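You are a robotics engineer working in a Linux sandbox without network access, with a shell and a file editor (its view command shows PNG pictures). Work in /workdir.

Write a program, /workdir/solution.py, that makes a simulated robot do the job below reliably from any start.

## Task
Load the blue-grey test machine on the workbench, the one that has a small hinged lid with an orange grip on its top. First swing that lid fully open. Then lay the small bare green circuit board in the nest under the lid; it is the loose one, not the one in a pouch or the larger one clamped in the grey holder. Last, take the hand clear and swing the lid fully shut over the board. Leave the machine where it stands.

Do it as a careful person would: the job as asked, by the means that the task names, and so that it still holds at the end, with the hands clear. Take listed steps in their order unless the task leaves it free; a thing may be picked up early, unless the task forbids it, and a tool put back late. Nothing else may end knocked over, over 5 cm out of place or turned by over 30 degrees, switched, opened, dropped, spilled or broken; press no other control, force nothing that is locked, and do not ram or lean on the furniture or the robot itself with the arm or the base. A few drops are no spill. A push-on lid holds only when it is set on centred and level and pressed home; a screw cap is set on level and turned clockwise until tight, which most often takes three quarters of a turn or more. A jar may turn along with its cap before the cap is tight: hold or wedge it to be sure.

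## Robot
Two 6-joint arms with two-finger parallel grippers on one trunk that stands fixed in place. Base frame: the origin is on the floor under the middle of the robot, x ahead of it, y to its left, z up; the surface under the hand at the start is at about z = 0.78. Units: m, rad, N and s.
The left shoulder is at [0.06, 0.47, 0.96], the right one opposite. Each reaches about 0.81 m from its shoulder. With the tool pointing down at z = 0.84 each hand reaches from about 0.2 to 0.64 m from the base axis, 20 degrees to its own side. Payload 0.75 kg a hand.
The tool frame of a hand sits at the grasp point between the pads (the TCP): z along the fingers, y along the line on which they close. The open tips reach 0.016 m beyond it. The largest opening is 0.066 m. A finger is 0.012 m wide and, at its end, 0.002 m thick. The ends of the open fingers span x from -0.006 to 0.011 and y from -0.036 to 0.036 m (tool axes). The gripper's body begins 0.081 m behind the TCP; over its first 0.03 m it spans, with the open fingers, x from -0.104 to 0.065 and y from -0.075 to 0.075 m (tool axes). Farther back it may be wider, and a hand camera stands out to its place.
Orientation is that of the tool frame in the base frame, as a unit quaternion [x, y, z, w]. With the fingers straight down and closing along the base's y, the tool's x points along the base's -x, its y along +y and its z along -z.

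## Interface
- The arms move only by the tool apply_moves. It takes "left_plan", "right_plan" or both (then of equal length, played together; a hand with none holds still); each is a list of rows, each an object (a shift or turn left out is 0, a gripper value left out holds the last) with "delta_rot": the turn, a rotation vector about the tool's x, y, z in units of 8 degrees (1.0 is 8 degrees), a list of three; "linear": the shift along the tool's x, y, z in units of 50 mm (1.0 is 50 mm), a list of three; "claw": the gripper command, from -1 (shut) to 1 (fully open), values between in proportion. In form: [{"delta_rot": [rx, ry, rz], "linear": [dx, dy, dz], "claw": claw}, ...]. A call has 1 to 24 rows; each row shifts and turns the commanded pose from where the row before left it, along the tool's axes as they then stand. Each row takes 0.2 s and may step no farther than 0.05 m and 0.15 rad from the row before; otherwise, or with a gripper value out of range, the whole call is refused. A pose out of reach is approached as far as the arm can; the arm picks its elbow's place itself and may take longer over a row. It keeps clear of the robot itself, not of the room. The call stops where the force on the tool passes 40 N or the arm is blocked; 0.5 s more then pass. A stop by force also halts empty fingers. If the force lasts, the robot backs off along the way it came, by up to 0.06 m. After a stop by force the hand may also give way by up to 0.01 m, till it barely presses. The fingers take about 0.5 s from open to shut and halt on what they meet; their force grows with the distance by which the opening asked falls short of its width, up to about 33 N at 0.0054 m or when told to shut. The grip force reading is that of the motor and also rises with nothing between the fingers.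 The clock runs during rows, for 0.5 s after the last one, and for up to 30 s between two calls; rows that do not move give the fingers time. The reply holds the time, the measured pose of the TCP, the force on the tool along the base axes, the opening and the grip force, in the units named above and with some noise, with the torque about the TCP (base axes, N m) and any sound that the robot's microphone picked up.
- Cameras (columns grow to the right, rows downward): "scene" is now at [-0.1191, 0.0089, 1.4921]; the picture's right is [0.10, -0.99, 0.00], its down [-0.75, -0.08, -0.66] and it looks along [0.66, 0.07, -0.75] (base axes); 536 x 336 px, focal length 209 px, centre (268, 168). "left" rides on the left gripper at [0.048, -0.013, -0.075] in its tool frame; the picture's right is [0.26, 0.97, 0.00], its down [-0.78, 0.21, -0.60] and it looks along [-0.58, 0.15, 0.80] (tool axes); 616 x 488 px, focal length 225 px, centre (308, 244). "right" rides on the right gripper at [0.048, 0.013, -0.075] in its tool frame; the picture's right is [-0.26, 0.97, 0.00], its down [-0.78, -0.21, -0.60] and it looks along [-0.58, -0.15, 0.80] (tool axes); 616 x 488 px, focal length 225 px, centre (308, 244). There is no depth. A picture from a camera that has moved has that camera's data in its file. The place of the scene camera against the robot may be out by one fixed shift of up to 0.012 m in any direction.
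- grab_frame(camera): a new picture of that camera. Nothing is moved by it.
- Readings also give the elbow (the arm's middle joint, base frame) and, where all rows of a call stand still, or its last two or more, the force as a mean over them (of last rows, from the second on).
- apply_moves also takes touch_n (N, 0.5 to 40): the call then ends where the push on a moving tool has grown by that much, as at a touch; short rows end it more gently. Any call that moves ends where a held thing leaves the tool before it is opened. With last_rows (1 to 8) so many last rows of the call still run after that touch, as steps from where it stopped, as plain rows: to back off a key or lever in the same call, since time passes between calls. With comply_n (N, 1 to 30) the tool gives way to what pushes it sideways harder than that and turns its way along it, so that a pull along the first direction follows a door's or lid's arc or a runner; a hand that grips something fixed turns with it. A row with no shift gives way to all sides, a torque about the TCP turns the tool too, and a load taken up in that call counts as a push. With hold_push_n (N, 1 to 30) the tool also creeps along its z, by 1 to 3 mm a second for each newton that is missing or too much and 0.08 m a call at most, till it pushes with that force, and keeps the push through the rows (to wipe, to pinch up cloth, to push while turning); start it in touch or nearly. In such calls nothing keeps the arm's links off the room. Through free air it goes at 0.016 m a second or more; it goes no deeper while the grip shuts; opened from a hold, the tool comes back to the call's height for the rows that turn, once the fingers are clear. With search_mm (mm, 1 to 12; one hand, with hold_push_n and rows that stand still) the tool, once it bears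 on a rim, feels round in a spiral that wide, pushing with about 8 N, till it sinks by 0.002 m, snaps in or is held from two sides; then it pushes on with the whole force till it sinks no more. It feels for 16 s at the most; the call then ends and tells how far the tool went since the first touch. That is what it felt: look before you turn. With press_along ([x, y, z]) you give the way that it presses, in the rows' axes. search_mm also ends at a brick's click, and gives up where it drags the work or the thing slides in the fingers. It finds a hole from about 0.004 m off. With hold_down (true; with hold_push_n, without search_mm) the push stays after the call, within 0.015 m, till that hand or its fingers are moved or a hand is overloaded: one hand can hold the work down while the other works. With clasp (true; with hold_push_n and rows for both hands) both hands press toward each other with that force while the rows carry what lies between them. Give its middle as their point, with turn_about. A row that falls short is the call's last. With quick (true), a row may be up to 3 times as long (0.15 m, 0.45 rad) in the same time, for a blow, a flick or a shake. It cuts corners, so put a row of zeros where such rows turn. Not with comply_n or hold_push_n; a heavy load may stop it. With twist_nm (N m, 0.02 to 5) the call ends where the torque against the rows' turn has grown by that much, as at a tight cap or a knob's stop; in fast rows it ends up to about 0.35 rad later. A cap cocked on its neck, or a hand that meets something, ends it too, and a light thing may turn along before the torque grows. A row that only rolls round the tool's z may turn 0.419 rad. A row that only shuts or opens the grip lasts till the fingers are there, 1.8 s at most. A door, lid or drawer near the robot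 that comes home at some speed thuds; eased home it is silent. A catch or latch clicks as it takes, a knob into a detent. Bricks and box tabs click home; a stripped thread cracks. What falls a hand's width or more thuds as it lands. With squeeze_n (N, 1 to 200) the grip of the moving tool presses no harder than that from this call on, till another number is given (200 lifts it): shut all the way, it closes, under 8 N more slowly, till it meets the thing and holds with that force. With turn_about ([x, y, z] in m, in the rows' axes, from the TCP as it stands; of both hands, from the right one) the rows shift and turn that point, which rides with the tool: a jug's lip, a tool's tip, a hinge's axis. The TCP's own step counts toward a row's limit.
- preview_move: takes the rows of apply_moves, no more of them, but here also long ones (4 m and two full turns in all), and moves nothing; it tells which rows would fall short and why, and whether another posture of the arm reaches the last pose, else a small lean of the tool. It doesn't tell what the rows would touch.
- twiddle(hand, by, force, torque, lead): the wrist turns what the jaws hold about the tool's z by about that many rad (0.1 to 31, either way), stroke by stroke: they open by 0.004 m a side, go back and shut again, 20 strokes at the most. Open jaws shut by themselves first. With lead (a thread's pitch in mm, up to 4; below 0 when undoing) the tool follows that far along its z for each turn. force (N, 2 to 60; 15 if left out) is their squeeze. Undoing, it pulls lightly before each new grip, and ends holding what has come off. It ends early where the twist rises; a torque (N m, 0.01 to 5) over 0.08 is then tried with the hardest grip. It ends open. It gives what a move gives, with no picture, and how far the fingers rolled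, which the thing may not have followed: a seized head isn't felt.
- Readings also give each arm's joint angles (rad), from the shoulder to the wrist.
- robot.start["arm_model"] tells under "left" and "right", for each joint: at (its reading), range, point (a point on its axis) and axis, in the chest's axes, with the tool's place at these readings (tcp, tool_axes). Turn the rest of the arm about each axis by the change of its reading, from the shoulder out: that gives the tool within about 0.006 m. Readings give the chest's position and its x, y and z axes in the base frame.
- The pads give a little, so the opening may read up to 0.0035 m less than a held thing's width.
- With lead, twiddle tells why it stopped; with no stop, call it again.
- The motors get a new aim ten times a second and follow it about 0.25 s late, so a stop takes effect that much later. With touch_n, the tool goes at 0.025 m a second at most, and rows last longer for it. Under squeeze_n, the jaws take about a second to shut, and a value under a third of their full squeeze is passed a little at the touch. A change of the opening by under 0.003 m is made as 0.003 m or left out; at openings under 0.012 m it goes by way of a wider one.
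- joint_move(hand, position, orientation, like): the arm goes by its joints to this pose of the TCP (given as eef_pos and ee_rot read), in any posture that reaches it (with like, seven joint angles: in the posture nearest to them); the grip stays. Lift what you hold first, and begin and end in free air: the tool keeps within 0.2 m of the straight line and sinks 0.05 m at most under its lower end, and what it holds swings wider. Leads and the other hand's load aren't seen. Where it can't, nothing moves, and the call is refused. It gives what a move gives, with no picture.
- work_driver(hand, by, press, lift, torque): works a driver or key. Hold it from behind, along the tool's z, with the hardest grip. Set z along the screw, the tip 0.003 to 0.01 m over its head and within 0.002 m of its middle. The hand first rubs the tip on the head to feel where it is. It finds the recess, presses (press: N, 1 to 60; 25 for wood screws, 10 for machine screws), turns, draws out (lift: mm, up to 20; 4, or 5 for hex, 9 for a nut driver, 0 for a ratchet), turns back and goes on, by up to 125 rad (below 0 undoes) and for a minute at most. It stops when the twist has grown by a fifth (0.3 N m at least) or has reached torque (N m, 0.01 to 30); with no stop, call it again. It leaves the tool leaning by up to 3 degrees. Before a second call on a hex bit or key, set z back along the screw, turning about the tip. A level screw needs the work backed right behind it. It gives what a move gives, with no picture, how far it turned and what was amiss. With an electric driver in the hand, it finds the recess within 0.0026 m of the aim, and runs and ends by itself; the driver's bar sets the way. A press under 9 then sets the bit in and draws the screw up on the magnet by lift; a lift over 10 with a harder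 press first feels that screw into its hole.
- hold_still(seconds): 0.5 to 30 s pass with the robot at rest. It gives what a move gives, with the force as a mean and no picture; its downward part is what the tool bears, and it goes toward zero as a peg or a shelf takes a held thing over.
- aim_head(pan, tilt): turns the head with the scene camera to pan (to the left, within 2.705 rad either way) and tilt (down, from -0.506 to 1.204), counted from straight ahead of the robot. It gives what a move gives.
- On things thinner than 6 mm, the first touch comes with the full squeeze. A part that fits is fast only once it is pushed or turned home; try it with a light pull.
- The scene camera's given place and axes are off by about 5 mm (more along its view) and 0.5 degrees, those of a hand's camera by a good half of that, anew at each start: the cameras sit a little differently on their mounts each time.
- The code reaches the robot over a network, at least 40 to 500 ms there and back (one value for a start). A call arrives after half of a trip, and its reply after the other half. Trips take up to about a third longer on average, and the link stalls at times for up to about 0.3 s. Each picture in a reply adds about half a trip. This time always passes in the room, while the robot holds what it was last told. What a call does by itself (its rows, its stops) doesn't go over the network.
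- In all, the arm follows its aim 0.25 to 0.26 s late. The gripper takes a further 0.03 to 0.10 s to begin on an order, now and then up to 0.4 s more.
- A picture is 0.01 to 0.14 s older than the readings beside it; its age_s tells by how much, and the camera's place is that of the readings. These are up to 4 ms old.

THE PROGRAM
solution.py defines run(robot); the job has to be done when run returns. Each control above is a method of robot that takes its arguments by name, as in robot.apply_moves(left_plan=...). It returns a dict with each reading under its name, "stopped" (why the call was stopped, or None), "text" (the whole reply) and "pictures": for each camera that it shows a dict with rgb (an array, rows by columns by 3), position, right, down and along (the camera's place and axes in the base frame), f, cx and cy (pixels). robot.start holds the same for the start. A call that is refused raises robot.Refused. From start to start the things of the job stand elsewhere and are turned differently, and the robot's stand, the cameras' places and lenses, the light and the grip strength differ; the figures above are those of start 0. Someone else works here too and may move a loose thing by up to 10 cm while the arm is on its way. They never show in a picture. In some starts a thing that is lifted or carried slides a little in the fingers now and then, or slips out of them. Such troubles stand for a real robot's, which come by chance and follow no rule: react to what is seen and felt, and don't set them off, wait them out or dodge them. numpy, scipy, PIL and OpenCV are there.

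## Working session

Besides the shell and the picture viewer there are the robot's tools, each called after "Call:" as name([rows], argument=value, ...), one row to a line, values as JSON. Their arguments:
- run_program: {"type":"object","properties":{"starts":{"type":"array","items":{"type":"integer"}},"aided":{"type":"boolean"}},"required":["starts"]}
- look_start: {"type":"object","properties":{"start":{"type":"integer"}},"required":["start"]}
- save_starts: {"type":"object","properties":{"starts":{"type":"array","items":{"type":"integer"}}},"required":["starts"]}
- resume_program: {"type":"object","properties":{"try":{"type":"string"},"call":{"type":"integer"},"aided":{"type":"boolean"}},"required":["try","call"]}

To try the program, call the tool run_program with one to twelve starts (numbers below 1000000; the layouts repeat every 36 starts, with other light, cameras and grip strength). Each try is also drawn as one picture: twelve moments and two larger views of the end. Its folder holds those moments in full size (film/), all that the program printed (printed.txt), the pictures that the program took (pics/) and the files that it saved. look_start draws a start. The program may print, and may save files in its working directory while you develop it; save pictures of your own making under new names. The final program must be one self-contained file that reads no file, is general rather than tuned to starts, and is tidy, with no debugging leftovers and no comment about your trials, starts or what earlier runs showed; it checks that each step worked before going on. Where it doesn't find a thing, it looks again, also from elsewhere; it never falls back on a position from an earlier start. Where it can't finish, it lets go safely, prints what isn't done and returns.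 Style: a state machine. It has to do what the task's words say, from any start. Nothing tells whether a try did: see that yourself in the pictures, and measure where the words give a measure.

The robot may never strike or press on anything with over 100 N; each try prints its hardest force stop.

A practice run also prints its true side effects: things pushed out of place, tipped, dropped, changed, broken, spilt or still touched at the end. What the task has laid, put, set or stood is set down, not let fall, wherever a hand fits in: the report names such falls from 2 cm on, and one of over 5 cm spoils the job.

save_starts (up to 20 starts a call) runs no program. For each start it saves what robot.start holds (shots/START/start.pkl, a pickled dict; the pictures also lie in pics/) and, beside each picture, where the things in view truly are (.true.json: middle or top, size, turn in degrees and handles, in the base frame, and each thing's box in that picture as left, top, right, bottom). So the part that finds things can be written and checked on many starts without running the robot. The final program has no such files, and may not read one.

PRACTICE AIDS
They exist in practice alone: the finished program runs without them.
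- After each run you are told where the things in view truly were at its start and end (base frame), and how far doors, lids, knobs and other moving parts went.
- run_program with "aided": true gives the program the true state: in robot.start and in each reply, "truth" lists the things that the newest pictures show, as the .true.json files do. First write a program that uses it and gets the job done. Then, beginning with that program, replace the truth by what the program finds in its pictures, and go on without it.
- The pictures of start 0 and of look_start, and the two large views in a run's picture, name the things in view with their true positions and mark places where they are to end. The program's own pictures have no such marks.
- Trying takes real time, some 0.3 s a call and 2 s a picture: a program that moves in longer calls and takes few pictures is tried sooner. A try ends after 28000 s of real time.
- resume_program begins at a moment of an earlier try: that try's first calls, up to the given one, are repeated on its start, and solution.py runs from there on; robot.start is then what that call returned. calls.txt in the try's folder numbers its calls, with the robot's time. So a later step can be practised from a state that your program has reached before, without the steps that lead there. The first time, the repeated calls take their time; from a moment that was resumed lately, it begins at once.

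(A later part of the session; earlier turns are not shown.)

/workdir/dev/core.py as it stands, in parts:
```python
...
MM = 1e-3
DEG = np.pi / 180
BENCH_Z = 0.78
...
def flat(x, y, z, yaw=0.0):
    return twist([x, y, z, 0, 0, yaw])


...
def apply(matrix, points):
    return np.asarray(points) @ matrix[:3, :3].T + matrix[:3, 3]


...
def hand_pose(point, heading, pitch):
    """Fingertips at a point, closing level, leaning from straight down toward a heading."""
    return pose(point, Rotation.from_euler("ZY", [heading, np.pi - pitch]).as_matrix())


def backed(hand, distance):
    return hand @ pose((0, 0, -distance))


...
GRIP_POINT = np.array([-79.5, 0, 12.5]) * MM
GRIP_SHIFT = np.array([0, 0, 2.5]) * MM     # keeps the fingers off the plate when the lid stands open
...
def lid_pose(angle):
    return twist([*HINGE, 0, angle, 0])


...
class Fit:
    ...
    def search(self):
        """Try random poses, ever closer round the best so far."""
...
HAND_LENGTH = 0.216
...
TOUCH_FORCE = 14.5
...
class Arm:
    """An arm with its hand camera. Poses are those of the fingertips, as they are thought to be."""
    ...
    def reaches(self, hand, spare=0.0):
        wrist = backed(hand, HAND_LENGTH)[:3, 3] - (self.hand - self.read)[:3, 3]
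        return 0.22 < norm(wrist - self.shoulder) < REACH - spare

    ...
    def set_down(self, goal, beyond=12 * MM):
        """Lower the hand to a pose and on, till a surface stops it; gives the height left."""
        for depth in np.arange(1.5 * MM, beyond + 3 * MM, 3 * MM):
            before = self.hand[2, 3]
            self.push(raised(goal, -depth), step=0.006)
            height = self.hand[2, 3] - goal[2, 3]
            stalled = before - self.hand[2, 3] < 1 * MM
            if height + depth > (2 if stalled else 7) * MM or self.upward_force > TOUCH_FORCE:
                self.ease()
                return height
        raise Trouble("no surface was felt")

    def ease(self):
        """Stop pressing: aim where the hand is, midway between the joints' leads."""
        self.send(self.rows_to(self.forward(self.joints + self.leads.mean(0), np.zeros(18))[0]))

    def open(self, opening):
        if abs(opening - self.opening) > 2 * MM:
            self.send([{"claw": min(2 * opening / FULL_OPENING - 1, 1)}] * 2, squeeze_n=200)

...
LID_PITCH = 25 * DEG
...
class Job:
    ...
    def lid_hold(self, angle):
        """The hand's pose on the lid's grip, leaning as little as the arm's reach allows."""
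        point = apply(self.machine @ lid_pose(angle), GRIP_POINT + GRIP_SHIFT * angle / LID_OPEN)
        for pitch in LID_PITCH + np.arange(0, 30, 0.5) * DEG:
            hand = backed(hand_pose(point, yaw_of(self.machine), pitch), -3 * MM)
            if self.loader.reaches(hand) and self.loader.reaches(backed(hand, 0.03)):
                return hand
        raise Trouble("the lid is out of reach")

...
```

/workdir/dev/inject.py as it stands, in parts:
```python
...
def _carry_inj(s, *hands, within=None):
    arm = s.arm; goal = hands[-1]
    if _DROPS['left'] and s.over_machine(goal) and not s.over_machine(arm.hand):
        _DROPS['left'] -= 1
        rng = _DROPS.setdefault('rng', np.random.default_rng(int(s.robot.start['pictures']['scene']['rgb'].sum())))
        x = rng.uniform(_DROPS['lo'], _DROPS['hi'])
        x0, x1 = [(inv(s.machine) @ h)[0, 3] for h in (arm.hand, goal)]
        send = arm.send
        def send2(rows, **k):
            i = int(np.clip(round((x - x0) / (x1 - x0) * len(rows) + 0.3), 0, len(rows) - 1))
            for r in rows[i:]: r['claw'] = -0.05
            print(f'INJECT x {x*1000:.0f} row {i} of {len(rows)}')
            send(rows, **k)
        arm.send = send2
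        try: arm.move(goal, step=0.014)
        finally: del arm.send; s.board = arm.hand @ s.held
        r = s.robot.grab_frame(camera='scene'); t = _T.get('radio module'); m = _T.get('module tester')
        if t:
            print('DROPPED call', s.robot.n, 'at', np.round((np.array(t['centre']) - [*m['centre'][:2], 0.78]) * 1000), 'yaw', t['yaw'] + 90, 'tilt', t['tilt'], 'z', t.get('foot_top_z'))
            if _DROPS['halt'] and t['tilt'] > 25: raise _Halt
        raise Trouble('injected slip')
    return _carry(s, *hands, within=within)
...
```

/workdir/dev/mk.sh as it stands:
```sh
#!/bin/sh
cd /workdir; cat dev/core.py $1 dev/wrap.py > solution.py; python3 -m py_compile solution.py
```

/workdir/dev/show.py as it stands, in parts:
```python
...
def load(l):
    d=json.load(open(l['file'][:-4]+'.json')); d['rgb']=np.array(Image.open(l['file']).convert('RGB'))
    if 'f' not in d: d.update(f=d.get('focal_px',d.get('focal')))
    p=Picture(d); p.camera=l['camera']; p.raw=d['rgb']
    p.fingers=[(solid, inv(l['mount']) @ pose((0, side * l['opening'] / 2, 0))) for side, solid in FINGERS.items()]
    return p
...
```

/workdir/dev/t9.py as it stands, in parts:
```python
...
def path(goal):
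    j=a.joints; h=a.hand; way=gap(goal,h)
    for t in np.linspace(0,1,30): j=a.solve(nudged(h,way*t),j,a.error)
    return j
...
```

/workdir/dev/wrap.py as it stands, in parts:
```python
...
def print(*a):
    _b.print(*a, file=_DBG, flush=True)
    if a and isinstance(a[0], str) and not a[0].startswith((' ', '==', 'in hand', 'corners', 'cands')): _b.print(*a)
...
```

```bash
cd /workdir; cp dev/core.py dev/core_v6.py; for s in 27 29; do echo "#### $s"; grep -v "^      text: \['stops" runs/019_start$s/debug.txt | grep -B14 -A8 -m1 "passed its limit" | cut -c1-200; done
```

```text
#### 27
   mount left 2 [ 2.2  1.5 -1.5  0.   0.  -0.2] first [ 2.3  1.6 -1.7 -0.  -0.  -0.1]
   [8] sight left machine share 0.89 n 343 lid 0.2 innov [ 0.1  0.1 -0.4 -0.  -0.1  0.1] dhand [ 0.1 -0.   0.3  0.   0.1 -0.1] err [ 6.1  3.7  2.   0.8 -0.5 -1. ] at [436.1 -43.7 779.9] yaw -0.8 0.6s
   [8] sight left machine share 0.88 n 343 lid 0.3 innov [ 0.  -0.  -0.1 -0.  -0.   0. ] dhand [ 0.1 -0.   0.1  0.   0.  -0. ] err [ 6.2  3.7  2.1  0.8 -0.5 -1. ] at [436.1 -43.7 779.9] yaw -0.8 0.7s
   LID MEASURED 0.3
   [9 t19.6] left -> [365.1   9.3 877.4] miss [-2.   0.1 -4.7  0.2  0.4 -0. ] w 65.9 F [10.2, -22.6, -2.7]
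   mount left 3 [ 2.2  1.6 -1.5  0.   0.  -0.2] first [ 2.3  1.6 -1.7 -0.  -0.  -0.1]
   [10] sight left machine share 0.94 n 335 lid -0.1 innov [1.5 0.5 0.3 0.6 0.2 0.2] dhand [-1.4  0.5 -0.8 -0.5 -0.1 -0.2] err [ 4.9  3.5  1.6  0.5 -0.6 -1.3] at [436.2 -43.8 780.1] yaw -0.8 0.5s
   [11 t21.4] left -> [372.7   9.2 861.1] miss [-1.9  1.7  0.3  0.2 -0.2 -0.2] w 65.9 F [-10.3, 19.3, 0.8]
   [12 t22.8] left -> [377.7   9.1 850.2] miss [-0.4  1.6 -2.3  0.1  0.2 -0.1] w 65.9 F [-8.7, 16.5, 0.7]
   [13] left shut 30: w 29.6 force 32.8
   [14 t26.4] left -> [392.3   8.9 885.1] miss [-3.4  0.5 -8.1  0.8  0.8 -0.1] w 29.8 F [-4.4, 6.0, -12.5]
   [15] left shut 12: w 29.8 force 14.4
   [16 t31.9] left -> [467.8   7.8 917.4] miss [-0.5  0.8 -2.8  0.5  0.5 -0.2] w 29.8 F [-21.5, 30.2, -5.1]
   SWING FIT share 0.84 n 277 guess 87.0 lid 89.5 [-1.7  0.3  0.9 -0.1  0.4 -0. ]
OPEN_LID: the left arm was stopped: stopped in row 2 (left hand): the force on the tool passed its limit at 40 N (the readings are from after the stop); the commanded pose is now the measured one
   [20 t36.5] left -> [457.1  13.3 950.1] miss [-0.9 -1.7 -0.6  0.   0.1  0.3] w 39.7 F [20.0, -30.2, 4.6]
== OPEN_LID call 20 t 36.5
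   [21 t38.4] left -> [381.9   9.1 925. ] miss [-0.6  2.7 -3.9  0.8 -0.   0.2] w 39.7 F [5.2, -8.9, 6.4]
   mount left 4 [ 2.3  1.4 -1.4 -0.  -0.  -0.2] first [ 2.3  1.6 -1.7 -0.  -0.  -0.1]
   [23] sight left machine share 0.83 n 408 lid 93.1 innov [-0.2  0.8 -0.4 -0.2 -0.1 -0.8] dhand [-0.3 -1.6  0.6  0.1  0.1  0.8] err [ 4.9  2.3  1.8  0.6 -0.5 -0.3] at [436.1 -43.7 780. ] yaw -0.9 0.6
   [23] sight left machine share 0.83 n 408 lid 93.2 innov [ 0.   0.  -0.1 -0.1 -0.1 -0.1] dhand [ 0.  -0.2  0.1  0.1  0.   0. ] err [ 4.9  2.1  1.9  0.7 -0.5 -0.3] at [436.1 -43.7 780. ] yaw -0.9 0.7
   LID MEASURED 93.2
== FIND_BOARD call 23 t 40.3
#### 29
   [95] sight left machine share 0.84 n 437 lid 95.6 innov [-0.   0.  -0.  -0.1 -0.1 -0. ] dhand [ 0.2 -0.2  0.2  0.1  0.1  0. ] err [ -1.1 -20.8   1.6  -2.7  -0.3   2.5] at [433.1 -63.4 780. ] yaw -0
   LID MEASURED 95.6
   [95] sight left board share 1.00 n 110 lid 0.0 innov [-3.9  0.2  2.3  1.7  0.4 -5.7] dhand [ 0.   0.  -0.1 -0.  -0.  -0. ] err [ -1.1 -20.7   1.5  -2.7  -0.3   2.5] at [411.7 -13.4 819.2] yaw 0.3 0
   in_nest True [ 0.1 -2.2  0.   0.   0.   0.8]
== SHUT_LID call 95 t 140.3
   [96 t144.5] left -> [378.6 -10.9 925. ] miss [ 0.6 -0.6  2.3 -0.2  0.2  0.2] w 66.0 F [15.8, -28.7, 2.8]
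   [97] sight left machine share 0.85 n 430 lid 95.7 innov [ 0.5  0.7 -0.6  0.  -0.2 -0.1] dhand [-0.2 -0.5  0.5 -0.1  0.1  0. ] err [ -1.3 -21.2   2.1  -2.8  -0.2   2.5] at [433.3 -63.3 779.8] yaw -0
   [97] sight left machine share 0.85 n 430 lid 95.7 innov [ 0.1  0.1 -0.2 -0.1 -0.1 -0. ] dhand [ 0.1 -0.1  0.1  0.   0.   0. ] err [ -1.2 -21.3   2.2  -2.8  -0.2   2.5] at [433.2 -63.3 779.9] yaw -0
   LID MEASURED 95.7
   [98 t148.4] left -> [464.1 -11.6 942.1] miss [-1.5  0.7 -2.7  0.8  0.4 -0.3] w 66.0 F [-18.8, 26.0, -5.6]
   [99] sight left machine share 0.84 n 294 lid 95.5 innov [ 0.5 -1.2  1.5 -0.2 -0.1  0.1] dhand [-0.2  0.6 -1.3  0.2  0.1 -0.1] err [ -0.9 -20.9   1.1  -3.   -0.3   1.8] at [433.2 -63.4 780.1] yaw -0
   [100 t149.8] left -> [471.7 -11.7 925.8] miss [-0.3 -0.5 -0.5 -0.   0.3 -0.1] w 66.0 F [2.6, -5.2, 6.5]
   [101 t150.8] left -> [476.8 -11.7 914.9] miss [ 0.9 -0.2 -0.9 -0.1 -0.1 -0.2] w 66.0 F [3.6, -5.5, 7.0]
   [102] left shut 12: w 29.8 force 9.7
SHUT_LID: the left arm was stopped: stopped in row 4 (left hand): the force on the tool passed its limit at 40 N (the readings are from after the stop); the commanded pose is now the measured one
   [105 t158.3] left -> [450.3 -13.1 949.3] miss [ 5.6  1.5  1.9 -0.4 -0.9  0.1] w 39.8 F [10.8, -14.0, -3.3]
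== SHUT_LID call 105 t 158.3
   [106 t160.2] left -> [378.6 -10.9 925. ] miss [ 1.6 -0.3 -3.6  0.1 -0.5 -0.2] w 39.8 F [2.8, -4.6, 3.7]
   [108] sight left machine share 0.77 n 418 lid 91.2 innov [-0.8  0.2 -0.9 -0.  -0.1 -0.1] dhand [ 0.8 -0.3  0.9  0.   0.1  0. ] err [ -0.8 -21.1   2.1  -2.6  -0.    2.5] at [433.2 -63.4 780. ] yaw -
   [108] sight left machine share 0.85 n 418 lid 85.8 innov [-0.   0.  -0.1  0.1  0.  -0. ] dhand [-0.   0.1 -0.  -0.  -0.   0. ] err [ -0.8 -21.    2.   -2.7  -0.1   2.5] at [433.2 -63.4 780. ] yaw -
   LID MEASURED 85.8
   [109 t165.4] left -> [450.1 -11.5 944.8] miss [ 0.8  1.   3.2 -0.4 -0.   0.2] w 65.8 F [-12.0, 17.7, -3.0]
   [110] sight left machine share 0.86 n 320 lid 85.6 innov [ 0.4  0.5  0.2  0.  -0.1  0.2] dhand [ 0.  -0.5 -0.2 -0.   0.1 -0.1] err [ -0.4 -21.6   1.8  -3.1  -0.1   1.7] at [433.2 -63.4 780. ] yaw -
```

```bash
cd /workdir; grep -B22 -A9 -m1 "missed the board" runs/019_start33/debug.txt | cut -c1-220
```

```text
   [54 t95.3] right -> [313.8 -37.  840.1] miss [-0.  -1.3 -2.8 -0.3  0.   0.5] w 30.0 F [-0.5, 0.3, -8.3]
== FIND_BOARD call 54 t 95.3
   [55 t97.0] right -> [313.6 -37.  950. ] miss [ 1.1 -1.3  0.1 -0.2 -0.  -0.2] w 30.0 F [0.9, 2.5, -8.1]
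   [57] sight right machine share 0.86 n 348 lid 94.4 innov [ 0.4 -1.2 -2.2 -0.   0.3 -0. ] dhand [-1.3  1.   1.5  0.  -0.3  0. ] err [ 6.8 -4.9  2.1  0.2  2.1 -4.9] at [437.5  -1.8 780. ] yaw -1.0 0.6s
   [57] sight right board share 1.00 n 110 lid 0.0 innov [ 0.6  1.3  0.7 -0.   0.2 -1.7] dhand [-0.4 -0.2 -0.6  0.  -0.2  0. ] err [ 6.5 -5.2  1.5  0.3  1.9 -4.9] at [309.8 -67.4 780.1] yaw 4.3 0.1s
   in_nest False [-104.4 -120.   -37.     0.     0.     5.4]
== PICK_BOARD call 57 t 98.3
   [58 t106.1] right -> [ 269.9 -328.9 1000. ] miss [-3.   0.7  1.8  1.3 -0.7  0.1] w 65.9 F [10.0, 8.2, 1.5]
   [59 t110.0] left -> [279.9 -69.7 856.1] miss [ 2.4  1.4 -4.2  0.6  0.2 -0.2] w 65.9 F [1.4, -5.9, 6.4]
   [60 t110.9] left -> [279.9 -69.7 856.1] miss [ 2.6  2.2 -6.9  0.4 -0.1  0.1] w 65.9 F [7.4, -27.7, -0.8]
   [61 t111.8] left -> [279.9 -69.7 856.1] miss [ 1.4  2.5 -3.9  0.8 -0.1  0.1] w 65.9 F [0.9, 1.5, -6.7]
   [62] sight left machine share 0.90 n 351 lid 93.7 innov [ 2.5 -0.7 -0.2  0.2  0.4 -0. ] dhand [-2.9  0.8 -0.6 -0.1 -0.4  0. ] err [12.8  4.6  1.4  1.   0.1  1.8] at [437.5  -1.7 780. ] yaw -1.0 0.6s
   [62] sight left board share 0.96 n 110 lid 0.0 innov [-3.7  0.5  0.3 -0.   0.1 -1.5] dhand [ 0.1 -0.1 -0.3  0.  -0.1  0. ] err [12.9  4.5  1.1  1.  -0.   1.9] at [308.8 -67.8 780. ] yaw 4.6 0.1s
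   [64 t116.0] left -> [302.1 -68.4 798.6] miss [ 1.8  2.7 -0.4  0.6 -0.   0.3] w 37.7 F [-8.0, 25.9, 2.0]
   [65 t116.9] left -> [302.1 -68.4 798.6] miss [ 0.9  0.7 -0.   0.3 -0.2  0. ] w 37.7 F [2.9, -9.7, -4.9]
   [66] sight left machine share 0.91 n 171 lid 94.8 innov [1.6 1.  1.  0.  0.8 0.3] dhand [-1.8 -0.5 -2.1 -0.  -0.6 -0.2] err [11.   4.2 -1.1  1.  -0.5  1.6] at [437.7  -1.7 780.2] yaw -1.0 0.4s
   [66] sight left board share 0.91 n 110 lid 0.0 innov [-1.6  0.2 -1.  -0.  -0.3 -1.7] dhand [-0.5 -0.   1.  -0.   0.2 -0. ] err [10.6  4.1 -0.1  1.  -0.3  1.6] at [306.1 -68.4 779.9] yaw 4.3 0.1s
   [67 t119.6] left -> [301.7 -68.7 793.1] miss [ 0.8 -0.5  0.3 -0.2  0.   0. ] w 37.7 F [-8.1, 26.4, 2.3]
   [68 t120.8] left -> [306.1 -68.4 780.4] miss [ 0.8 -0.4  0.1  0.   0.1  0. ] w 37.7 F [-8.4, 23.9, 5.8]
   [69 t121.7] left -> [306.1 -68.4 777.4] miss [ 1.  -1.1  3.1  0.  -0.1  0. ] w 38.5 F [-3.0, 10.0, 9.6]
   SET DOWN at -1.4
   [71] left shut 14: w 0.0 force 22.2
PICK_BOARD: the fingers missed the board
   [73 t127.6] left -> [292.9 -72.9 822.4] miss [ 0.1  0.5 -3.6  0.8  0.2  0.1] w 30.0 F [0.4, 3.7, -8.6]
== FIND_BOARD call 73 t 127.6
   [74 t131.5] left -> [ 270.1  329.1 1000. ] miss [-1.  -3.9  6.8 -1.5 -1.6  0.3] w 30.0 F [9.8, -9.5, 3.9]
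   [76 t135.5] right -> [306.1 -68.4 950. ] miss [-0.  -1.2 -0.4  0.  -0.1 -0.3] w 65.9 F [-7.9, -16.4, -3.4]
   [77] sight right machine share 0.89 n 266 lid 95.3 innov [ 0.1 -0.2  0.1  0.2  0.1  0. ] dhand [-0.4  0.8 -0.1 -0.2 -0.1 -0. ] err [ 5.6 -4.1  1.3  0.1  1.8 -5. ] at [437.5  -1.7 780. ] yaw -1.0 0.5s
   [77] sight right board share 1.00 n 110 lid 0.0 innov [ 0.   0.7  0.5 -0.   0.1  0.2] dhand [-0.2 -0.1 -0.4  0.  -0.1  0. ] err [ 5.4 -4.2  0.8  0.1  1.7 -5. ] at [308.2 -73.8 780. ] yaw 6.2 0.1s
   in_nest False [-105.9 -126.4  -37.     0.     0.     7.2]
== PICK_BOARD call 77 t 135.5
   [78 t143.2] right -> [ 269.9 -328.9 1000. ] miss [ 0.1 -2.1  4.3  0.8 -0.3  0. ] w 65.9 F [10.3, 7.9, 1.7]
```

```bash
cd /workdir; cat > dev/t13.py <<'E'
import sys,json,glob,pickle,re; sys.path.insert(0,'dev')
from core import *
C=Counter()
for s in range(36):
    t=json.load(open(glob.glob(f'shots/{s}/**/*scene*.true.json',recursive=True)[0]))
    t=t['things'] if isinstance(t,dict) else t
    m=[x for x in t if x['name']=='module tester']
    C[tuple(np.round(m[0]['centre'][:2],2)) if m else None]+=1
print(C)
class R: start=pickle.load(open('shots/0/start.pkl','rb'))
arm=Arm(R,'left'); print(arm.shoulder, arm.points.round(3))
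for c in C:
    if c is None: continue
    M=flat(*c,BENCH_Z)
    for ang in (0,60,95):
        p=apply(M@lid_pose(ang*DEG),GRIP_POINT+GRIP_SHIFT*ang/95)
        print(c,ang,[ (pi,round(norm(backed(backed(hand_pose(p,0,pi*DEG),-3*MM),HAND_LENGTH)[:3,3]-arm.shoulder),3)) for pi in (25,30,35,40,45)])
E
python3 dev/t13.py | sed 's/np.float64//g'; for f in runs/01[5-9]_*/debug.txt; do python3 - $f <<'E'
import sys,re,numpy as np
t=open(sys.argv[1]).read()
m=re.search(r'machine share.* at \[(.*?)\]',t)
F=[(np.linalg.norm([float(x) for x in b.split(',')]),a) for a,b in re.findall(r'-> \[(.*?)\] miss.* F \[(.*?)\]',t)]
f=max(F)
if f[0]>33: print(sys.argv[1][5:-10],m[1],round(f[0]),f[1])
E
done
```

```text
Counter({((0.43), (0.0)): 17, ((0.43), (-0.05)): 8, ((0.48), (0.0)): 6, ((0.43), (0.05)): 4, ((0.48), (-0.05)): 1})
[0.06   0.47   0.9599] [[0.06  0.47  0.912]
 [0.06  0.47  0.96 ]
 [0.178 0.303 1.187]
 [0.293 0.14  1.21 ]
 [0.351 0.059 1.221]
 [0.35  0.06  1.116]]
((0.43), (-0.05)) 0 [(25, (0.524)), (30, (0.516)), (35, (0.509)), (40, (0.502)), (45, (0.496))]
((0.43), (-0.05)) 60 [(25, (0.561)), (30, (0.551)), (35, (0.542)), (40, (0.533)), (45, (0.524))]
((0.43), (-0.05)) 95 [(25, (0.587)), (30, (0.576)), (35, (0.566)), (40, (0.556)), (45, (0.546))]
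((0.48), (0.0)) 0 [(25, (0.505)), (30, (0.495)), (35, (0.485)), (40, (0.477)), (45, (0.469))]
((0.48), (0.0)) 60 [(25, (0.548)), (30, (0.536)), (35, (0.525)), (40, (0.514)), (45, (0.504))]
((0.48), (0.0)) 95 [(25, (0.579)), (30, (0.566)), (35, (0.554)), (40, (0.543)), (45, (0.532))]
((0.43), (0.0)) 0 [(25, (0.48)), (30, (0.471)), (35, (0.463)), (40, (0.456)), (45, (0.449))]
((0.43), (0.0)) 60 [(25, (0.52)), (30, (0.509)), (35, (0.499)), (40, (0.489)), (45, (0.48))]
((0.43), (0.0)) 95 [(25, (0.548)), (30, (0.536)), (35, (0.525)), (40, (0.514)), (45, (0.504))]
((0.43), (0.05)) 0 [(25, (0.437)), (30, (0.427)), (35, (0.418)), (40, (0.41)), (45, (0.403))]
((0.43), (0.05)) 60 [(25, (0.481)), (30, (0.469)), (35, (0.458)), (40, (0.447)), (45, (0.437))]
((0.43), (0.05)) 95 [(25, (0.511)), (30, (0.498)), (35, (0.486)), (40, (0.475)), (45, (0.464))]
((0.48), (-0.05)) 0 [(25, (0.547)), (30, (0.538)), (35, (0.529)), (40, (0.521)), (45, (0.514))]
((0.48), (-0.05)) 60 [(25, (0.587)), (30, (0.576)), (35, (0.565)), (40, (0.556)), (45, (0.546))]
((0.48), (-0.05)) 95 [(25, (0.616)), (30, (0.604)), (35, (0.593)), (40, (0.582)), (45, (0.572))]
015_start1 488.7  -0.7 779.8 36 535.2  51.2 913.9
015_start16 431.8   2.6 780.  33 478.6  54.2 913.9
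015_start19 479.    4.3 779.2 36 524.   56.5 913.9
015_start30 442.8   8.2 779.9 34 490.1  59.  913.9
015_start4 438.5 -43.7 778.8 35 477.3   7.6 926. 
016_start42 480.2  -3.2 779.5 36 526.5  48.4 913.9
016_start46 432.5  -2.7 779.9 35 478.6  47.7 913.4
016_start56 446.9 -44.5 780.5 39 493.4   7.6 914. 
017_start20 445.3 -54.2 780.4 36 489.3  -2.1 914.7
017_start22 419.9  -1.8 780.4 34 294.5  38.9 802. 
017_start6 483.6   2.1 779.6 35 527.5  53.8 914.7
018_start20 443.2 -53.8 780.3 37 486.6  -1.9 915. 
018_start23 429.7  -6.  779.7 39  259.6 -363.4  775.5
019_start27 436.1 -43.6 779.9 37 467.8   7.8 917.4
019_start29 432.1 -63.5 778.8 37 476.9 -11.7 914.8
019_start33 437.6  -2.  780.1 33 480.   49.5 915.3
019_start34 435.3 -46.5 780.  36 476.2   5.4 915.5
```

```bash
cd /workdir; python3 - <<'E'
s=open('dev/core.py').read()
s=s.replace("""            if height + depth > (2 if stalled else 7) * MM or self.upward_force > TOUCH_FORCE:
                self.ease()
                return height
""","""            if self.upward_force > TOUCH_FORCE:
                self.ease()
                return height
            if height + depth > (2 if stalled else 7) * MM:
                return height
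""")
s=s.replace('''        """The hand's pose on the lid's grip, leaning as little as the arm's reach allows."""
''','''        """The hand's pose on the lid's grip, leaning just enough to keep the elbow bent."""
''')
s=s.replace("""            if self.loader.reaches(hand) and self.loader.reaches(backed(hand, 0.03)):
""","""            spare = 0.02 if pitch < LID_PITCH + 13 * DEG else 0.0
            if self.loader.reaches(hand, spare) and self.loader.reaches(backed(hand, 0.03)):
""")
open('dev/core.py','w').write(s)
import json,glob,numpy as np
for k in range(36):
    t=json.load(open(glob.glob(f'shots/{k}/**/*scene*.true.json',recursive=True)[0])); t=t['things'] if isinstance(t,dict) else t
    m=[x for x in t if x['name']=='module tester'][0]['centre']; b=[x for x in t if x['name']=='radio module']
    if m[0]>0.45 or m[1]<-0.02 or m[1]>0.02: print(k,m[:2],b[0]['centre'][:2] if b else None)
E
ls runs | sed 's/.*start//' | sort -n | uniq | tr '\n' ' '; sh dev/mk.sh
```

```text
0 [0.43, -0.05] [0.413, -0.278]
1 [0.48, 0.0] [0.35, -0.201]
4 [0.43, -0.05] [0.293, -0.211]
5 [0.43, 0.05] [0.287, -0.174]
6 [0.48, 0.0] [0.396, -0.249]
8 [0.43, 0.05] [0.443, -0.196]
12 [0.43, 0.05] [0.396, -0.107]
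13 [0.43, -0.05] [0.292, -0.264]
14 [0.48, 0.0] [0.479, -0.161]
15 [0.48, 0.0] [0.503, -0.172]
17 [0.48, 0.0] [0.37, -0.129]
18 [0.48, -0.05] [0.337, -0.249]
19 [0.48, 0.0] [0.353, -0.201]
20 [0.43, -0.05] [0.439, -0.277]
24 [0.43, 0.05] [0.39, -0.149]
27 [0.43, -0.05] [0.313, -0.256]
29 [0.43, -0.05] [0.319, -0.257]
31 [0.43, -0.05] [0.474, -0.33]
34 [0.43, -0.05] [0.285, -0.302]
0 1 2 3 4 5 6 7 8 9 10 11 12 13 14 15 16 17 18 19 20 21 22 23 24 25 26 27 28 29 30 31 32 33 34 35 42 45 46 47 49 56 58 59 
```

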